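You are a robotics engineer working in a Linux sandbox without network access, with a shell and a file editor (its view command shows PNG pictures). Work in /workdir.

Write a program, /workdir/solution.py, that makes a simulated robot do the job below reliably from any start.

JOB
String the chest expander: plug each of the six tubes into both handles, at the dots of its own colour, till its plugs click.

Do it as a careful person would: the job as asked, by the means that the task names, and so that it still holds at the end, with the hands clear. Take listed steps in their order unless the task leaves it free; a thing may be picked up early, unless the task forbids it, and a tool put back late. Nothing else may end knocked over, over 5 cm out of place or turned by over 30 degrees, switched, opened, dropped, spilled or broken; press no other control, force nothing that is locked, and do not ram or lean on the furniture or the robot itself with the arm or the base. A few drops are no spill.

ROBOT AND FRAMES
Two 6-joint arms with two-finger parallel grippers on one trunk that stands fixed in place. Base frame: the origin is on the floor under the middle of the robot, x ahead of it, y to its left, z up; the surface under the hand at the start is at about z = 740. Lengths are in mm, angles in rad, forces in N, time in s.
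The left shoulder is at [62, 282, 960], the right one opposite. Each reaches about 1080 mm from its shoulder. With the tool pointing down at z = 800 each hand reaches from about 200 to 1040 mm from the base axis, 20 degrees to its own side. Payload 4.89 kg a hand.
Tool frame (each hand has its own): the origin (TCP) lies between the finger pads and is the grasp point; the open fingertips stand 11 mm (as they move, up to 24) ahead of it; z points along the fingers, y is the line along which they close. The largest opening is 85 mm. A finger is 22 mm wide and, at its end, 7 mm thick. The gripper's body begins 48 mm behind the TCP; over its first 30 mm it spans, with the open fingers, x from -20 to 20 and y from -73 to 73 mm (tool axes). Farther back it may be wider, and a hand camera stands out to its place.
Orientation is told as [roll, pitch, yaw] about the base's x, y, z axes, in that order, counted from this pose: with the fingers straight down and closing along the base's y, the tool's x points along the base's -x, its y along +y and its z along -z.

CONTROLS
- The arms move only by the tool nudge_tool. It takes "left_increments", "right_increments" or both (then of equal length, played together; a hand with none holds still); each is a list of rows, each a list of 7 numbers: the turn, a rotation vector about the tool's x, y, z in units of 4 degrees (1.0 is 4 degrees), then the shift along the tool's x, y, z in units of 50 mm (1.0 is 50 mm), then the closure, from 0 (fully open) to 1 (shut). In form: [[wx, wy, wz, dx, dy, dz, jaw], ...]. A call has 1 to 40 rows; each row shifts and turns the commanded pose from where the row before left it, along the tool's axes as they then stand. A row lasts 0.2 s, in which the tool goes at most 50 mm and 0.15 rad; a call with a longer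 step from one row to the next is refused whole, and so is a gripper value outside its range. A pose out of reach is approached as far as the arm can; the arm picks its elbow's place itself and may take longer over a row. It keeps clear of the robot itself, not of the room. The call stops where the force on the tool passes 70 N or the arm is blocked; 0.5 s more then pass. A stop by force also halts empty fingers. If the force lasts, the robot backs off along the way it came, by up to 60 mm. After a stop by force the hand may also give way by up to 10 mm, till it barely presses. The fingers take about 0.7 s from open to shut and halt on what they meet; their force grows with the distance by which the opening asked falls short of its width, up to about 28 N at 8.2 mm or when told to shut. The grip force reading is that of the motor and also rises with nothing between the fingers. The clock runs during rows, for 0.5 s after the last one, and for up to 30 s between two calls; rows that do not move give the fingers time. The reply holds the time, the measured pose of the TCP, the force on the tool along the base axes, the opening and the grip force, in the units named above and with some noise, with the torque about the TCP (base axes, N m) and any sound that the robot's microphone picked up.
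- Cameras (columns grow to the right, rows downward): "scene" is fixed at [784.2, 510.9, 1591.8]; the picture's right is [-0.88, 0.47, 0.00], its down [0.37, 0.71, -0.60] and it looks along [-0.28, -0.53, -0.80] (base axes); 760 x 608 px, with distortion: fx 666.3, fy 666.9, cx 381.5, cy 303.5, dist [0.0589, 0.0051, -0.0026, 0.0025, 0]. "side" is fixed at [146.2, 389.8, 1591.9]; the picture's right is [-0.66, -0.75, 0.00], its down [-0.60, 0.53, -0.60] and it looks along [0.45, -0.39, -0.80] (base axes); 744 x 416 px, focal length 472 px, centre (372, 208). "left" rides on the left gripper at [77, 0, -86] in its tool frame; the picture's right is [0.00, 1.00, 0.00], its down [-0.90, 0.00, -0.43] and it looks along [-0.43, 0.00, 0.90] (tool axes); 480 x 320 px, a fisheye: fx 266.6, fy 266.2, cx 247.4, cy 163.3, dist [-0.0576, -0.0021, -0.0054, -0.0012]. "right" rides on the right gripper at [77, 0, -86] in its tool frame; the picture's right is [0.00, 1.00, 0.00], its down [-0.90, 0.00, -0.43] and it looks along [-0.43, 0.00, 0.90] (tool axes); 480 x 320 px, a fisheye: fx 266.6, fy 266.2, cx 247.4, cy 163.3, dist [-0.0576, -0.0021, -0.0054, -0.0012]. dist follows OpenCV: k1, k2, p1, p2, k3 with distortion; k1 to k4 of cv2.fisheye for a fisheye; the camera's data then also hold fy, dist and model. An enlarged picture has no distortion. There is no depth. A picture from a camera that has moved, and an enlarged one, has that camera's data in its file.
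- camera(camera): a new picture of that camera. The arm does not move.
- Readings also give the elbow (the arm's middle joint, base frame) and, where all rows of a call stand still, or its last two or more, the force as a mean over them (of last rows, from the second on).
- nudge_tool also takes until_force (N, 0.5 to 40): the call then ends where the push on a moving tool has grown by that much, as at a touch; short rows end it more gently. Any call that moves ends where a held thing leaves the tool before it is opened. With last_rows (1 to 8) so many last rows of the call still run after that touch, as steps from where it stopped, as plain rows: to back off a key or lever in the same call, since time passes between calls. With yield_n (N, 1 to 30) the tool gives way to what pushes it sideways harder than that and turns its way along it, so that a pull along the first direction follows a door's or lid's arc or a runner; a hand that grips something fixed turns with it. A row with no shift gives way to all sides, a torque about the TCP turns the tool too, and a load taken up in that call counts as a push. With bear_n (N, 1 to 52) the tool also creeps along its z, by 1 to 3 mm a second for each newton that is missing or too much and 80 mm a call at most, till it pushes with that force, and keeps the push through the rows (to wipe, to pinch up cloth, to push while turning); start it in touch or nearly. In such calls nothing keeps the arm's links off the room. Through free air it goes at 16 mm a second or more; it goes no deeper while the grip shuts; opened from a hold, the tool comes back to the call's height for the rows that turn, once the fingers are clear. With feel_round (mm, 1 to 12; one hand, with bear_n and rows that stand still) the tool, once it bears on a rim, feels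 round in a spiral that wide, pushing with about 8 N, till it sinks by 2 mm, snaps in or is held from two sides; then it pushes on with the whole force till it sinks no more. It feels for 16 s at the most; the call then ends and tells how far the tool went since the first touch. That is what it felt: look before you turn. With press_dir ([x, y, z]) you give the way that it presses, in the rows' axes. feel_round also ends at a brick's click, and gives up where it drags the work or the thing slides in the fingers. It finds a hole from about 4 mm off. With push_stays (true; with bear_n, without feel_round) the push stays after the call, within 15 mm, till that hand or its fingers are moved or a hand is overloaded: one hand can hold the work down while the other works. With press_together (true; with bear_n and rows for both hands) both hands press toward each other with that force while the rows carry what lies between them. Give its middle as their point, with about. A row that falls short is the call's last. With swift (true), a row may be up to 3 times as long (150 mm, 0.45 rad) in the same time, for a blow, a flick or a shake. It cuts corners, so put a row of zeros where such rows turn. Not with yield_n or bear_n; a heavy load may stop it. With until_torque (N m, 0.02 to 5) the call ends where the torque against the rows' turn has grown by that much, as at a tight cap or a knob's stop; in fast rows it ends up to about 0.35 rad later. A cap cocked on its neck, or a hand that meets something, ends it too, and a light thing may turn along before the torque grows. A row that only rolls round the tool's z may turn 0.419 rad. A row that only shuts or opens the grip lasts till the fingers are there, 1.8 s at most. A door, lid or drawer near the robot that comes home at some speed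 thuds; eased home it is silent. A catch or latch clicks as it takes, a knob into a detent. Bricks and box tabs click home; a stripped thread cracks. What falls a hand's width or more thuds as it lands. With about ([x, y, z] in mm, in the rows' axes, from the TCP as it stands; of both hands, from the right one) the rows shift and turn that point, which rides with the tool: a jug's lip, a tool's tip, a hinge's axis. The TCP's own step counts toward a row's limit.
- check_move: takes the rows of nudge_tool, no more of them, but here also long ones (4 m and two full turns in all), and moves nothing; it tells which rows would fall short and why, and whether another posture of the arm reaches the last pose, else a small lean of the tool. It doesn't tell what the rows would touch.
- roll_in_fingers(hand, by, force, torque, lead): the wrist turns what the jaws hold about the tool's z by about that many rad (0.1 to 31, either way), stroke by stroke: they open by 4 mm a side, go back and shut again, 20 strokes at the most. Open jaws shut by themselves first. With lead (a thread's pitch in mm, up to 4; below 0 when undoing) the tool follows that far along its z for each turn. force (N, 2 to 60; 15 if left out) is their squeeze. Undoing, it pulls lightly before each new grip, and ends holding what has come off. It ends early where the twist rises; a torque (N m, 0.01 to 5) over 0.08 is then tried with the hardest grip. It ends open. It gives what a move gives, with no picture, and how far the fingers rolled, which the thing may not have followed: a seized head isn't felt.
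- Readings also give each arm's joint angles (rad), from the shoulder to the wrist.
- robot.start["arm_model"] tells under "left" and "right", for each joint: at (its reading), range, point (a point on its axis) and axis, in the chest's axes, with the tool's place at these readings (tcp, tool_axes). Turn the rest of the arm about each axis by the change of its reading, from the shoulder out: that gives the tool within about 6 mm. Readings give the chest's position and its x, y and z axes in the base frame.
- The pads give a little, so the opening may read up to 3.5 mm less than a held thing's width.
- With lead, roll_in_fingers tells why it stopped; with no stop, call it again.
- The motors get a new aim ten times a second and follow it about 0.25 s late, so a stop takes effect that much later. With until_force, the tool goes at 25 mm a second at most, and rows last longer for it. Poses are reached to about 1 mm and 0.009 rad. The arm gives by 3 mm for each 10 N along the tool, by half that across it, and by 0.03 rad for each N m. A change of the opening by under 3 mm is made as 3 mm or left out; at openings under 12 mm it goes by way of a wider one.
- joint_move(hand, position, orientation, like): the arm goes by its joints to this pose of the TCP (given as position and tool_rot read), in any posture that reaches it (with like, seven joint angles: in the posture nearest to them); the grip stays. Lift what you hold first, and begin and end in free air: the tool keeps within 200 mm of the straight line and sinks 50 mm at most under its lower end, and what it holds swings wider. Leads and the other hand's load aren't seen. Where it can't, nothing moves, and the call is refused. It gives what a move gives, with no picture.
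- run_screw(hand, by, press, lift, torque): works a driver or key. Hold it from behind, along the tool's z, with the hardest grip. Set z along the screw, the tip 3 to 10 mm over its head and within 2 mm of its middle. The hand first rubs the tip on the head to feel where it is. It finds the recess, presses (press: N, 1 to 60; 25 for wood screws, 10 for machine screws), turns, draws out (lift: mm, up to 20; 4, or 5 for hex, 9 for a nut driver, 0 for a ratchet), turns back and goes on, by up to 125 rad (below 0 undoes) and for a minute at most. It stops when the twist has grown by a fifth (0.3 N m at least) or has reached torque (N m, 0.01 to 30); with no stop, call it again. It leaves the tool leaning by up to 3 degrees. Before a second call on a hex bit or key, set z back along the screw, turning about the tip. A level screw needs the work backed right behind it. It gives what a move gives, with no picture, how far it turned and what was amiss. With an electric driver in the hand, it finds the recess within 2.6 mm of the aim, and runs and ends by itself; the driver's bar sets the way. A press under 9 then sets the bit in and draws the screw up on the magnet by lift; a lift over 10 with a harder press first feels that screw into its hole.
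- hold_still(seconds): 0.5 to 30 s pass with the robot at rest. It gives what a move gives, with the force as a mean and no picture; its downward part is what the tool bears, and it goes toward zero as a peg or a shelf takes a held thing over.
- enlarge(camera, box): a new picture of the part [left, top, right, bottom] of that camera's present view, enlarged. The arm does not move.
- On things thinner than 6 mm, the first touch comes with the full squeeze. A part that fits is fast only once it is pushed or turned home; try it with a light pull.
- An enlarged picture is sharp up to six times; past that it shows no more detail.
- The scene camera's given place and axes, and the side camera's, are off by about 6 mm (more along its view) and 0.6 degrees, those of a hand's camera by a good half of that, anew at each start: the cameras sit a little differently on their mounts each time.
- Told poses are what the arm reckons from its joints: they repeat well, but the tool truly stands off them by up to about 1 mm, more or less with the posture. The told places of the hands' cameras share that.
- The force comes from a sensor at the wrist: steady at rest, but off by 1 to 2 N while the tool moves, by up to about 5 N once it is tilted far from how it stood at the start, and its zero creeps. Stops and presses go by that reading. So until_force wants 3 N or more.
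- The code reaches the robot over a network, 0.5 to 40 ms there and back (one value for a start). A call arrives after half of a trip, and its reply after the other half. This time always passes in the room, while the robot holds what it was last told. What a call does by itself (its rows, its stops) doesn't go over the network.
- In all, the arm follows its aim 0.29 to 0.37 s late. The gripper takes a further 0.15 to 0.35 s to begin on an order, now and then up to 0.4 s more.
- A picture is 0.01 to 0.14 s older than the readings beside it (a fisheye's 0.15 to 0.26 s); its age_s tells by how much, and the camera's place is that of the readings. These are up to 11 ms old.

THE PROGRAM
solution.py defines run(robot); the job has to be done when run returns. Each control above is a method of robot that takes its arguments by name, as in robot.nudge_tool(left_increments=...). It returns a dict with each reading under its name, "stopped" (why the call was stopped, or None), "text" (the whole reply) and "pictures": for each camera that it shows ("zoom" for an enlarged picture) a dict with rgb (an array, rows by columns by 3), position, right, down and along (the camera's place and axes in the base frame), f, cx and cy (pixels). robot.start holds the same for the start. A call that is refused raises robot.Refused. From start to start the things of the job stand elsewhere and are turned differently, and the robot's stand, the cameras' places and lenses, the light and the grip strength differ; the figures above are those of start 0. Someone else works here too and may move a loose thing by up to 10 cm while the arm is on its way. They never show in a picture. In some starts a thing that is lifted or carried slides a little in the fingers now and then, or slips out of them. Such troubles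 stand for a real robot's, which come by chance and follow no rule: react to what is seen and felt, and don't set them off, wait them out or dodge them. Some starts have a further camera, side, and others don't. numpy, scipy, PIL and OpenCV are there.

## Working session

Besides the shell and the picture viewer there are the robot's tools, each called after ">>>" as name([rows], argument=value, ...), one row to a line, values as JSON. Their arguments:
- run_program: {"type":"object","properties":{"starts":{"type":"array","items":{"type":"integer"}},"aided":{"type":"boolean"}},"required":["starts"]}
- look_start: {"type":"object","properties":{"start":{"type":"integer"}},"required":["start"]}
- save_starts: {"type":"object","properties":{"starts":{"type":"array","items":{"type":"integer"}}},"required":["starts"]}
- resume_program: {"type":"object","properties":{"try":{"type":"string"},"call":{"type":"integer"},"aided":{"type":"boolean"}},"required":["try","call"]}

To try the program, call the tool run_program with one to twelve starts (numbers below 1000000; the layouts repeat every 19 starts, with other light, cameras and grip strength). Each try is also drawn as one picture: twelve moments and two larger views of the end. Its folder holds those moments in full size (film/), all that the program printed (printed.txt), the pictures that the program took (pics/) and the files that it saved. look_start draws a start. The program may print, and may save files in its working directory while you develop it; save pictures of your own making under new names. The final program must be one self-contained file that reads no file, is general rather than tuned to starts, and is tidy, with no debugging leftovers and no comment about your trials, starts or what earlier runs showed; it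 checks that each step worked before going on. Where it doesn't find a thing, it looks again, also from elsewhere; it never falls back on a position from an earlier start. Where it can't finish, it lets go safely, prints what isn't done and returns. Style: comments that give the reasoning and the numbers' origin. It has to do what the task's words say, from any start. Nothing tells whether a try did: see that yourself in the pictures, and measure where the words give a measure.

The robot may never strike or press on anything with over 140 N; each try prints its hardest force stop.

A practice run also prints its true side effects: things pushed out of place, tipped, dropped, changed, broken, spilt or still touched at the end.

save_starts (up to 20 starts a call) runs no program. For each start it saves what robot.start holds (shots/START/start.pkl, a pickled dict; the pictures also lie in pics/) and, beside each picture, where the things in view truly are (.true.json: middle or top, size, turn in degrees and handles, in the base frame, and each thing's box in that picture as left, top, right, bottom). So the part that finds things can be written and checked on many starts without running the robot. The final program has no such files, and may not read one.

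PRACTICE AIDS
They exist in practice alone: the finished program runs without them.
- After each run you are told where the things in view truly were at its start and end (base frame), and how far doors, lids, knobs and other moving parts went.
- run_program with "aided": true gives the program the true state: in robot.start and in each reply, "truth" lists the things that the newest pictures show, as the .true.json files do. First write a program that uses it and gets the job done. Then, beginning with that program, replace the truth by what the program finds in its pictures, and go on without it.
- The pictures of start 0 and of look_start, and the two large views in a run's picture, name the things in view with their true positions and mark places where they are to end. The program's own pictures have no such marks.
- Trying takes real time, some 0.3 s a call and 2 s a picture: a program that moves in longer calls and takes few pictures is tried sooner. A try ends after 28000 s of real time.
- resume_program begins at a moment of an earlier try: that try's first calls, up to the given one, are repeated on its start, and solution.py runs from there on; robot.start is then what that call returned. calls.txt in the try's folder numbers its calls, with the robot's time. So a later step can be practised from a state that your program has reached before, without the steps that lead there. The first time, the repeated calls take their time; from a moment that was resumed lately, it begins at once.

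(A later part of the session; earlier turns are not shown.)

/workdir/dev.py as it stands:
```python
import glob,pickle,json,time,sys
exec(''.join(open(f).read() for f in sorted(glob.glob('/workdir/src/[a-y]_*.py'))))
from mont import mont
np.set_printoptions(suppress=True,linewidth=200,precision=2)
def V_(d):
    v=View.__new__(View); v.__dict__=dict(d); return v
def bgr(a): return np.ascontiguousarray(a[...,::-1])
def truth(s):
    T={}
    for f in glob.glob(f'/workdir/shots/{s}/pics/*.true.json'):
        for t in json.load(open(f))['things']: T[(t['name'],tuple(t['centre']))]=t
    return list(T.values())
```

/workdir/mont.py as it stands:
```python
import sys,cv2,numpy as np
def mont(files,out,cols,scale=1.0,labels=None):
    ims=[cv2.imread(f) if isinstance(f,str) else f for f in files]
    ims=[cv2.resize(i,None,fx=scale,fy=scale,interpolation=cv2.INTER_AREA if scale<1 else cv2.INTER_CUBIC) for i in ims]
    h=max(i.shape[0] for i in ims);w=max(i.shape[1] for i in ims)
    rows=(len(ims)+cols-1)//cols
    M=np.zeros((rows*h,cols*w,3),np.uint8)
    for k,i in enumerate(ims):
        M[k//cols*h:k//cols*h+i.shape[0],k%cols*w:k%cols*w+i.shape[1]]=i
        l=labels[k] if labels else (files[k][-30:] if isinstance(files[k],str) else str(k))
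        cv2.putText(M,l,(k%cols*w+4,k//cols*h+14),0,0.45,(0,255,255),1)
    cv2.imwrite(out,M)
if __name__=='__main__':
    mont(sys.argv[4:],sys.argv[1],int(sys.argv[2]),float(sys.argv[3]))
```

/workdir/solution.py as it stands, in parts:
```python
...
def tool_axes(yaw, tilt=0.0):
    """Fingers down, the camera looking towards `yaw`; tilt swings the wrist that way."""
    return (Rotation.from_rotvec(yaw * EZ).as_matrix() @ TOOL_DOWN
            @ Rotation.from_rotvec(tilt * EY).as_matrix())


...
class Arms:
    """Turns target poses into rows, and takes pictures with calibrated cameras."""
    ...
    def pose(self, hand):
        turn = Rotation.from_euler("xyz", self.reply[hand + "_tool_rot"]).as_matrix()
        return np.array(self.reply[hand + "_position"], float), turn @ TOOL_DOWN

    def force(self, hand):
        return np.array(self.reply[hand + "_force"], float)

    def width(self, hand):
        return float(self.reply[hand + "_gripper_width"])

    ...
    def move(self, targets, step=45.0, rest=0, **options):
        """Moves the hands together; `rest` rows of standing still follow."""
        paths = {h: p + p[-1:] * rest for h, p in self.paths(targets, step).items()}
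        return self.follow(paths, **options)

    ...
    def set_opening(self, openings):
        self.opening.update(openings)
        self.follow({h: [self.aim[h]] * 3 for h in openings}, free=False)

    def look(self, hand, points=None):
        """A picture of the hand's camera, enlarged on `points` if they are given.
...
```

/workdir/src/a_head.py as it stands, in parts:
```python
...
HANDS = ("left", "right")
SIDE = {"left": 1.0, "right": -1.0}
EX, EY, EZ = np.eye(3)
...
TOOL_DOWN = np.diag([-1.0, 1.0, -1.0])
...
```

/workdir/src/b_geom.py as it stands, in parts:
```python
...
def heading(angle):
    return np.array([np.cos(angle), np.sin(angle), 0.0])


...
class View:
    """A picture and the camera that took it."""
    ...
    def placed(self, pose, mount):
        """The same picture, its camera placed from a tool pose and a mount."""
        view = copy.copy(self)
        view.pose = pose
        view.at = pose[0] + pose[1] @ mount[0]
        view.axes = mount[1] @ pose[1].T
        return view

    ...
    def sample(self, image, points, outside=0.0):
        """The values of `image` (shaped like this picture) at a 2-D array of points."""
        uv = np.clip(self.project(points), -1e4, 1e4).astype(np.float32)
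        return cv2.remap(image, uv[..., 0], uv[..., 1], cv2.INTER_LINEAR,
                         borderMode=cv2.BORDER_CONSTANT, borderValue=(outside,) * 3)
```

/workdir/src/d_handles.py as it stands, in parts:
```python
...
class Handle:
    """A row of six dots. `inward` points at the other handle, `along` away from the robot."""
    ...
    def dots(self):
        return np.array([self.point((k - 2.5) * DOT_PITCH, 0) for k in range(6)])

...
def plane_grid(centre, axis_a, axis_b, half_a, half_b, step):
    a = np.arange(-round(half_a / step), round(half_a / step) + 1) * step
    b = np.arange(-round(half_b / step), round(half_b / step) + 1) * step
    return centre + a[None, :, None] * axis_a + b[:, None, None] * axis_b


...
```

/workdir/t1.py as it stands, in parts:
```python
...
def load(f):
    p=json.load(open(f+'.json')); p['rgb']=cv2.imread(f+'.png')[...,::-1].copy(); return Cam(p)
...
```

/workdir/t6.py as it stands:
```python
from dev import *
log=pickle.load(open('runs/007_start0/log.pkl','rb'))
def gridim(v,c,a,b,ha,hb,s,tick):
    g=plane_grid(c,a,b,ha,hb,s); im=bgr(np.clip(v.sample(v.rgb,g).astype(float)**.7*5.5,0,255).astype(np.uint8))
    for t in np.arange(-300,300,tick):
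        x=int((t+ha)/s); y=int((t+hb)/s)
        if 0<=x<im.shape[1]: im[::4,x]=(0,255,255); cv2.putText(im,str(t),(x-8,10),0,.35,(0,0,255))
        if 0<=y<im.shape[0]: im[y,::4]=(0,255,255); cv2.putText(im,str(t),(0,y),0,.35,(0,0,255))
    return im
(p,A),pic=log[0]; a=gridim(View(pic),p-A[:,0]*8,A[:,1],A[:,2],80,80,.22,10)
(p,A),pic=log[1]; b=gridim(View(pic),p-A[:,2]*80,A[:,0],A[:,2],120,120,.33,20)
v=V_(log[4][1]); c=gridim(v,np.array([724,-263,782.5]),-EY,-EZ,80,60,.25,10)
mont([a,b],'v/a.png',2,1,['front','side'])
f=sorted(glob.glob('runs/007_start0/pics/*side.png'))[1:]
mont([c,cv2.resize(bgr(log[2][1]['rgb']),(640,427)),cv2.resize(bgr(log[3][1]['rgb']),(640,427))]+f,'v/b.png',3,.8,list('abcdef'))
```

View /workdir/v/a.png

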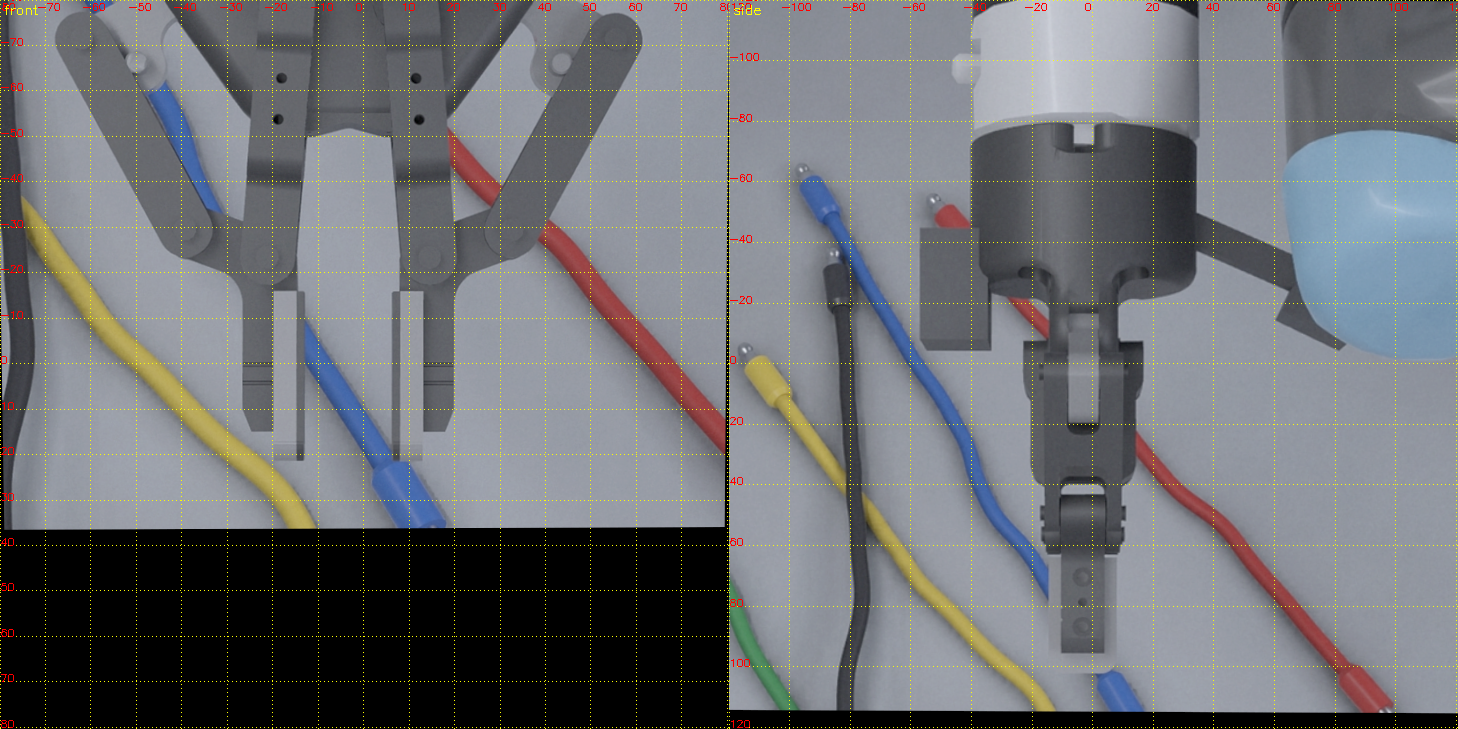

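View /workdir/v/b.png

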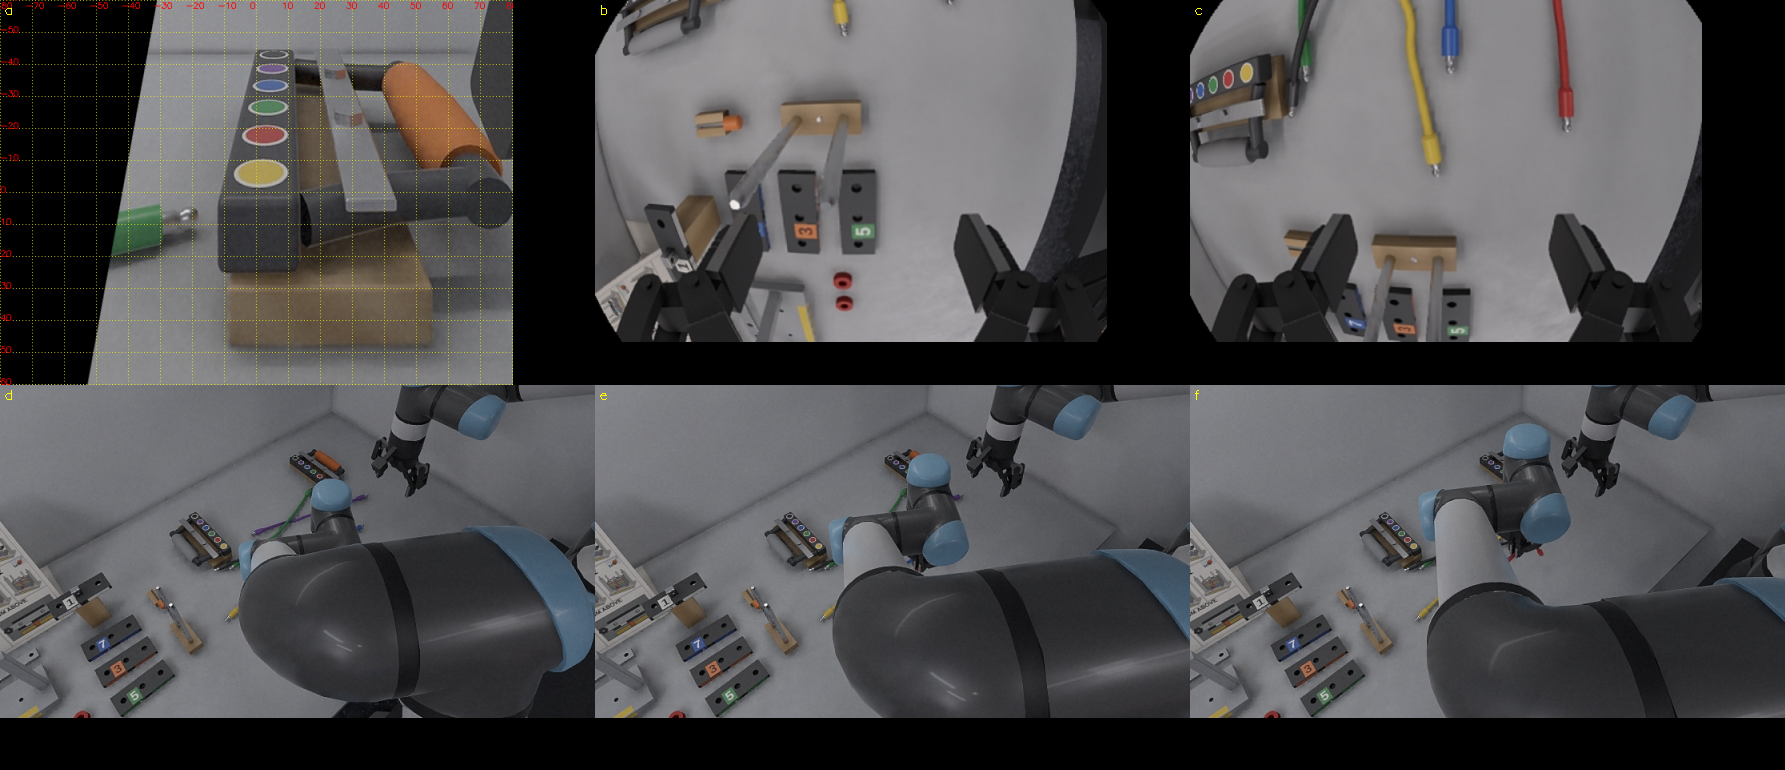

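```bash
cd /workdir; cat > t7.py <<'E'
from dev import *
ims=[]
for s in range(10):
    L=pickle.load(open(f'runs/006_start{s}/log.pkl','rb'))
    base=L['base']+6*EZ
    g=plane_grid(base,-EY,-EX,370,340,1.)
    out=np.zeros(g.shape,np.float32)
    for h,d in L['survey']:
        v=V_(d); im=v.sample(v.rgb.astype(np.float32),g); ok=v.sample(np.ones(v.rgb.shape[:2],np.float32),g)>.999
        ok&=(SIDE[h]*(g[...,1]-base[1])>0)|(out.sum(-1)==0)
        out[ok]=im[ok]
    ims.append(bgr(np.clip(out*1.3,0,255).astype(np.uint8)))
    txt=''
    for h in HANDS:
        v=V_(L['cal'][h][0][0]); v=v.placed(v.pose,L['mount'][h]); H=Handle(*L['handles'][h]); tab=np.median(v.rgb.reshape(-1,3),0)
        c=np.array([np.median(v.sample(v.rgb,plane_grid(d,EX,EY,3,3,1)).reshape(-1,3),0) for d in H.dots()])/tab
        l=np.log(c); a=(l[:,0]-l[:,1])/2**.5; b=(l[:,0]+l[:,1]-2*l[:,2])/6**.5
        txt+=f" {h[0]} {tab.astype(int)} "+' '.join(f'{np.degrees(np.arctan2(y,x)):.0f}/{np.hypot(x,y):.2f}' for x,y in zip(a,b))+f' {c[5].mean():.2f}'
    print(s,txt)
mont(ims[:6],'v/a.png',3,.85,[str(i) for i in range(6)])
E
python3 t7.py
```

```text
0  l [105 104 106] 81/0.74 32/0.72 156/0.38 -110/0.47 -55/0.33 74/0.02 0.55 r [93 93 96] 83/0.89 33/0.91 160/0.52 -115/0.70 -54/0.48 90/0.01 0.44
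1  l [139 138 142] 81/0.69 33/0.61 154/0.31 -109/0.40 -55/0.32 33/0.02 0.53 r [107 109 117] 82/0.85 32/0.87 158/0.49 -114/0.64 -54/0.45 -44/0.02 0.47
2  l [124 130 137] 82/0.70 31/0.65 160/0.34 -109/0.41 -59/0.28 -32/0.01 0.61 r [112 119 126] 83/0.85 33/0.88 160/0.50 -115/0.68 -55/0.46 -82/0.01 0.45
3  l [105 110 115] 81/0.76 32/0.73 158/0.38 -109/0.46 -56/0.33 59/0.02 0.55 r [85 87 91] 83/0.89 32/0.95 160/0.53 -115/0.74 -55/0.49 106/0.01 0.41
4  l [124 126 133] 82/0.70 32/0.67 156/0.37 -110/0.45 -56/0.32 25/0.01 0.56 r [106 108 114] 82/0.84 33/0.87 160/0.50 -115/0.69 -56/0.44 -105/0.01 0.44
5  l [ 98 100 102] 81/0.76 32/0.71 157/0.38 -110/0.47 -55/0.32 60/0.03 0.56 r [105 105 108] 83/0.85 32/0.89 162/0.52 -115/0.69 -56/0.45 -90/0.01 0.45
6  l [122 131 132] 81/0.68 31/0.66 156/0.35 -110/0.45 -56/0.33 4/0.01 0.55 r [120 125 126] 81/0.61 32/0.62 156/0.35 -112/0.51 -55/0.41 -52/0.01 0.47
7  l [116 115 115] 81/0.72 31/0.69 157/0.35 -108/0.45 -57/0.33 -14/0.02 0.58 r [125 127 130] 82/0.84 33/0.88 160/0.50 -115/0.68 -55/0.45 -97/0.01 0.45
8  l [105 110 114] 81/0.74 31/0.70 157/0.36 -108/0.45 -55/0.32 35/0.03 0.56 r [90 93 99] 82/0.88 32/0.92 160/0.52 -115/0.71 -55/0.47 -54/0.01 0.42
9  l [109 112 117] 81/0.72 32/0.68 156/0.36 -109/0.45 -57/0.32 101/0.02 0.55 r [82 89 95] 82/0.87 32/0.92 160/0.52 -116/0.70 -55/0.47 -136/0.03 0.44
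```

View /workdir/v/a.png

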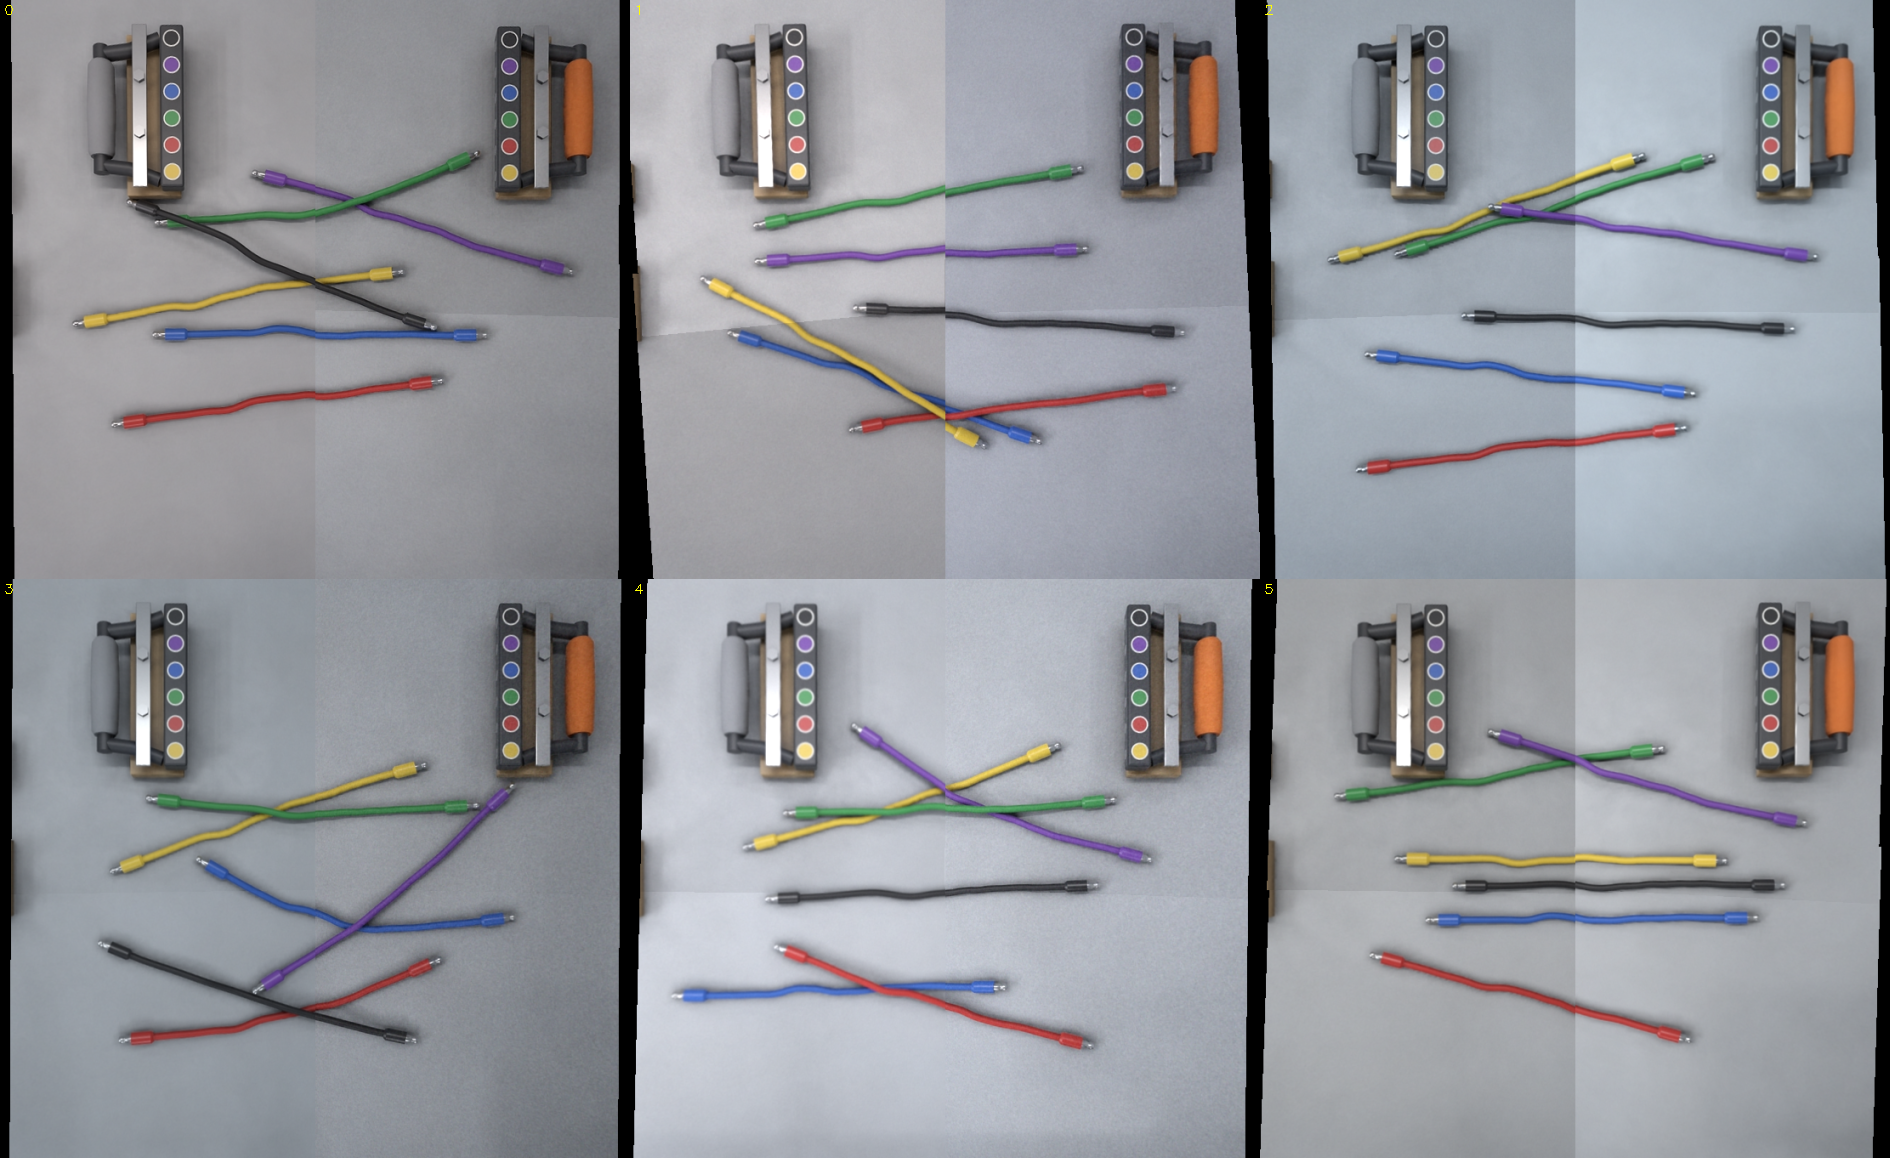

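```bash
cd /workdir; cat > t8.py <<'E'
from dev import *
exec(open('t6.py').read().split("def gridim")[1].split("(p,A),pic=log[0]")[0].join(["def gridim",""]))
def load(f):
    p=json.load(open(f+'.json')); p['rgb']=cv2.imread(f+'.png')[...,::-1].copy(); return View(p)
L=pickle.load(open('runs/006_start0/log.pkl','rb'))
v=load('runs/002_start0/pics/016_zoom').placed((np.array([456.4,177.6,790.7]),Rotation.from_euler('xyz',[0.011,0.001,1.709]).as_matrix()@TOOL_DOWN),L['mount']['left'])
a=gridim(v,np.array([457,177,747.]),heading(np.radians(98)),heading(np.radians(8)),30,14,.06,5)
log=pickle.load(open('runs/003_start0/log.pkl','rb'))
h,r,p,z=log[10]
v=View(z).placed((np.array(r['right_position']),Rotation.from_euler('xyz',r['right_tool_rot']).as_matrix()@TOOL_DOWN),L['mount']['right'])
b=gridim(v,np.array([766,-216,747.]),heading(np.radians(-65)),heading(np.radians(-155)),30,14,.06,5)
mont([a,b],'v/a.png',1,.9,['',''])
E
python3 t8.py
```

```text
(no output)
```

View /workdir/v/a.png

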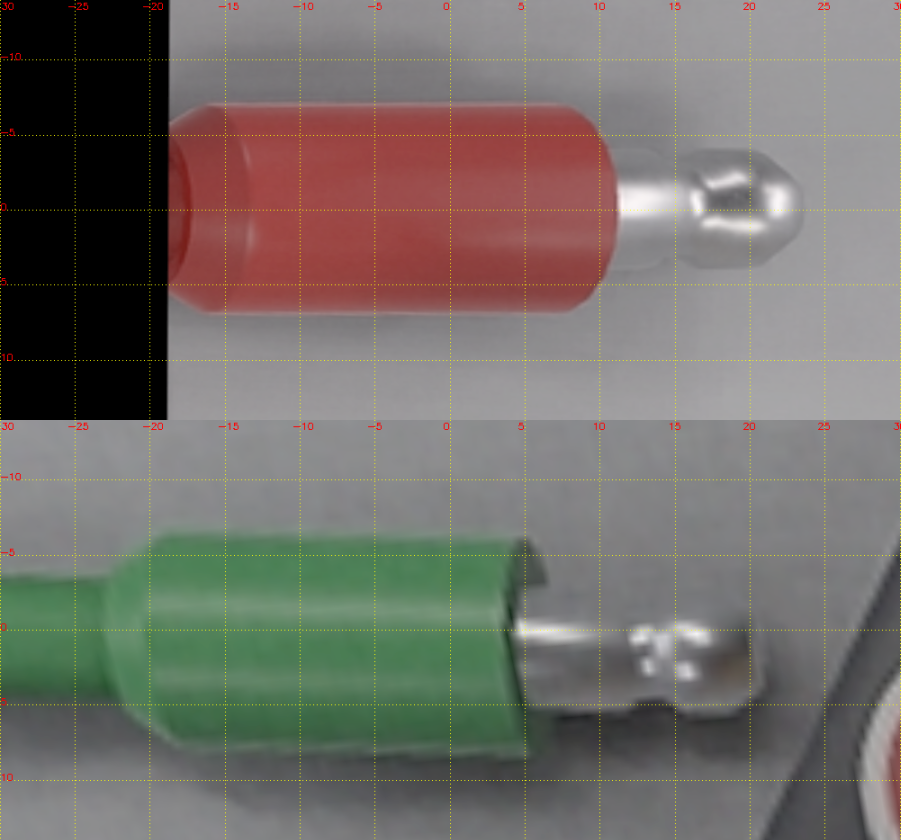

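```bash
cd /workdir; cat > ex7.py <<'E'

def run(robot):
    st=dict(robot.hold_still(seconds=0.5)); st['pictures']={h:robot.camera(camera=h)['pictures'][h] for h in HANDS}; robot.start=st
    arms=Arms(robot); arms.opening={'left':0,'right':0}
    S={'left':np.array([812.3-43.5,111.4,769.3]),'right':np.array([811.35-43.5,-250.2,769.3])}
    A={'left':tool_axes(np.radians(90.3)),'right':tool_axes(np.radians(-89.7))}
    def at(h,d,o): return {h:(S[h]-SIDE[h]*d*EY+18.5*EZ+o,A[h])}
    def show(h,t): print(h,t,np.round(arms.pose(h)[0]-S[h]-18.5*EZ,1),arms.force(h),arms.width(h),arms.reply.get('heard'),bool(arms.reply['stopped']))
    for h,offs in (('left',[0*EZ,1.5*EZ,-1.5*EZ,2.5*EZ,-2.5*EZ,3.5*EZ,-3.5*EZ]),('right',[1.5*EX,-1.5*EX,2.5*EX,-2.5*EX,3.5*EX,-3.5*EX])):
        for o in offs:
            arms.move(at(h,35,o),rest=1)
            arms.move(at(h,22,o),step=2,until_force=14,free=False); show(h,o)
            arms.move(at(h,35,o),step=5,free=False)
        arms.look(h,[arms.pose(h)[0]-18*EZ+a*EY+b*EX for a in (-35,35) for b in (-15,15)])
    h='right'; o=0*EZ
    arms.move(at(h,35,o),rest=1); arms.move(at(h,20,o),step=2,free=False,rest=1); show(h,'in')
    arms.set_opening({h:19}); show(h,'open')
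    arms.move(at(h,20+24,o),step=8,rest=2); 
    arms.look(h,[arms.pose(h)[0]-18*EZ+a*EY+b*EX for a in (-45,35) for b in (-15,15)])
    arms.set_opening({h:0}); show(h,'shut')
    for d in range(42,26,-2):
        arms.move(at(h,d,o),free=False); show(h,d)
    arms.look(h,[arms.pose(h)[0]-18*EZ+a*EY+b*EX for a in (-45,35) for b in (-15,15)])
E
cat src/[a-d]_*.py ex7.py > solution.py
```

```text
(no output)
```

>>> resume_program(try="004_start0", call=20)

```text
start 0: the program ran to its end; ended at 102 s after 59 calls; force stops 0; side effects: red tube a is still touched; red tube b is still touched; picture: runs/008_start0/film.png
truly, at the start (base frame, mm): yellow tube middle [605.0, 48.0, 745.0]; yellow plug middle [575.0, 222.0, 747.0], turned -171.0 degrees; yellow plug middle [632.0, -126.0, 747.0], turned 7.0 degrees; red tube middle [480.0, 2.0, 745.0]; red plug middle [457.0, 177.0, 747.0], turned -172.0 degrees; red plug middle [504.0, -173.0, 747.0], turned 8.0 degrees; green tube middle [713.0, -49.0, 749.0]; green plug middle [692.0, 125.0, 747.0], turned -177.0 degrees; green plug middle [766.0, -216.0, 747.0], turned 13.0 degrees; blue tube middle [560.0, -48.0, 745.0]; blue plug middle [559.0, 129.0, 747.0], turned 0.0 degrees; blue plug middle [559.0, -225.0, 747.0], turned -180.0 degrees; purple tube middle [690.0, -157.0, 745.0]; purple plug middle [744.0, 11.0, 747.0], turned 166.0 degrees; purple plug middle [638.0, -326.0, 747.0], turned -14.0 degrees; black tube middle [639.0, -1.0, 754.0]
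truly, at the end (base frame, mm): yellow tube middle [605.0, 48.0, 745.0]; yellow plug middle [575.0, 222.0, 747.0], turned -171.0 degrees; yellow plug middle [631.0, -127.0, 747.0], turned 6.0 degrees; red tube middle [744.0, -79.0, 757.0]; red plug middle [768.0, 86.0, 765.0], turned 165.0 degrees; red plug middle [768.0, -244.0, 770.0], turned 31.0 degrees; green tube middle [697.0, -48.0, 749.0]; green plug middle [691.0, 127.0, 747.0], turned 179.0 degrees; green plug middle [741.0, -216.0, 747.0], turned 9.0 degrees; blue tube middle [560.0, -48.0, 745.0]; blue plug middle [559.0, 129.0, 747.0], turned 0.0 degrees; blue plug middle [559.0, -225.0, 747.0], turned -180.0 degrees; purple tube middle [681.0, -160.0, 745.0]; purple plug middle [738.0, 7.0, 747.0], turned 158.0 degrees; purple plug middle [638.0, -331.0, 747.0], turned -13.0 degrees; black tube middle [638.0, -1.0, 754.0]
left [0. 0. 0.] [ -0.2 -25.2   0.7] [ 1.5 -7.3  0. ] 14.0 None False
left [0.  0.  1.5] [ -0.2 -25.3   0.8] [ 2.2 -7.4 -3.6] 14.0 None False
left [-0.  -0.  -1.5] [ -0.3 -30.1  -1.5] [-0.7 -2.  -0.4] 14.0 None True
left [0.  0.  2.5] [  0.1 -27.2   1. ] [-0.4 -0.6 -3.7] 14.0 None True
left [-0.  -0.  -2.5] [  0.  -25.2   0.6] [ 0.2 -7.7  1.7] 14.0 None False
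left [0.  0.  3.5] [ -0.3 -30.4   3.9] [ 0.  -1.3 -1. ] 14.0 None True
left [-0.  -0.  -3.5] [  0.  -30.2  -3.1] [ 0.  -1.4 -0.7] 14.0 None True
right [1.5 0.  0. ] [ 0.  24.1  0.3] [-3.4  6.8  0.8] 14.0 None False
right [-1.5 -0.  -0. ] [-0.5 24.   0.4] [ 3.2  6.4 -0.7] 14.0 None False
right [2.5 0.  0. ] [ 0.4 25.7  0.4] [-6.7 10.3  1.2] 14.0 None False
right [-2.5 -0.  -0. ] [-2.9 28.1  0. ] [-0.1  1.1  0.5] 14.0 None True
right [3.5 0.  0. ] [ 3.9 28.5  0. ] [ 0.   1.4 -0.4] 14.0 None True
right [-3.5 -0.  -0. ] [-3.2 28.3  0.4] [0.  1.4 0.1] 14.0 None True
right in [-0.2 20.8  0.5] [1.  5.1 0.4] 14.0 None False
right open [-0.2 20.9  0.5] [-0.1 -0.1  0.2] 19.4 None False
right shut [-0.8 43.4 -0.2] [ 0.2 -0.1  0. ] 14.0 None False
right 42 [-0.6 43.3 -0.1] [-0.9  3.1  0.2] 14.0 None False
right 40 [-0.9 42.5  0.2] [-0.5  6.4  0.2] 14.0 None False
right 38 [-0.6 41.9  0.5] [-1.2  9.9  0.2] 14.0 None False
right 36 [-0.8 41.4  0.3] [-0.7 12.   1.1] 14.0 None False
right 34 [-0.8 40.5  0.3] [-0.1 15.7  0.6] 14.0 None False
right 32 [-0.9 39.8  0.3] [-0.3 20.1 -0.1] 14.0 None False
right 30 [-0.9 37.2 -0.1] [ 0.3 15.2  0.1] 14.0 None False
right 28 [-0.6 35.4 -0.1] [-0.4 17.5  0.3] 14.0 snap False
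```

```bash
cd /workdir; p=runs/008_start0/pics; python3 mont.py v/a.png 4 0.9 $(ls $p/*zoom.png | tail -4)
```

```text
(no output)
```

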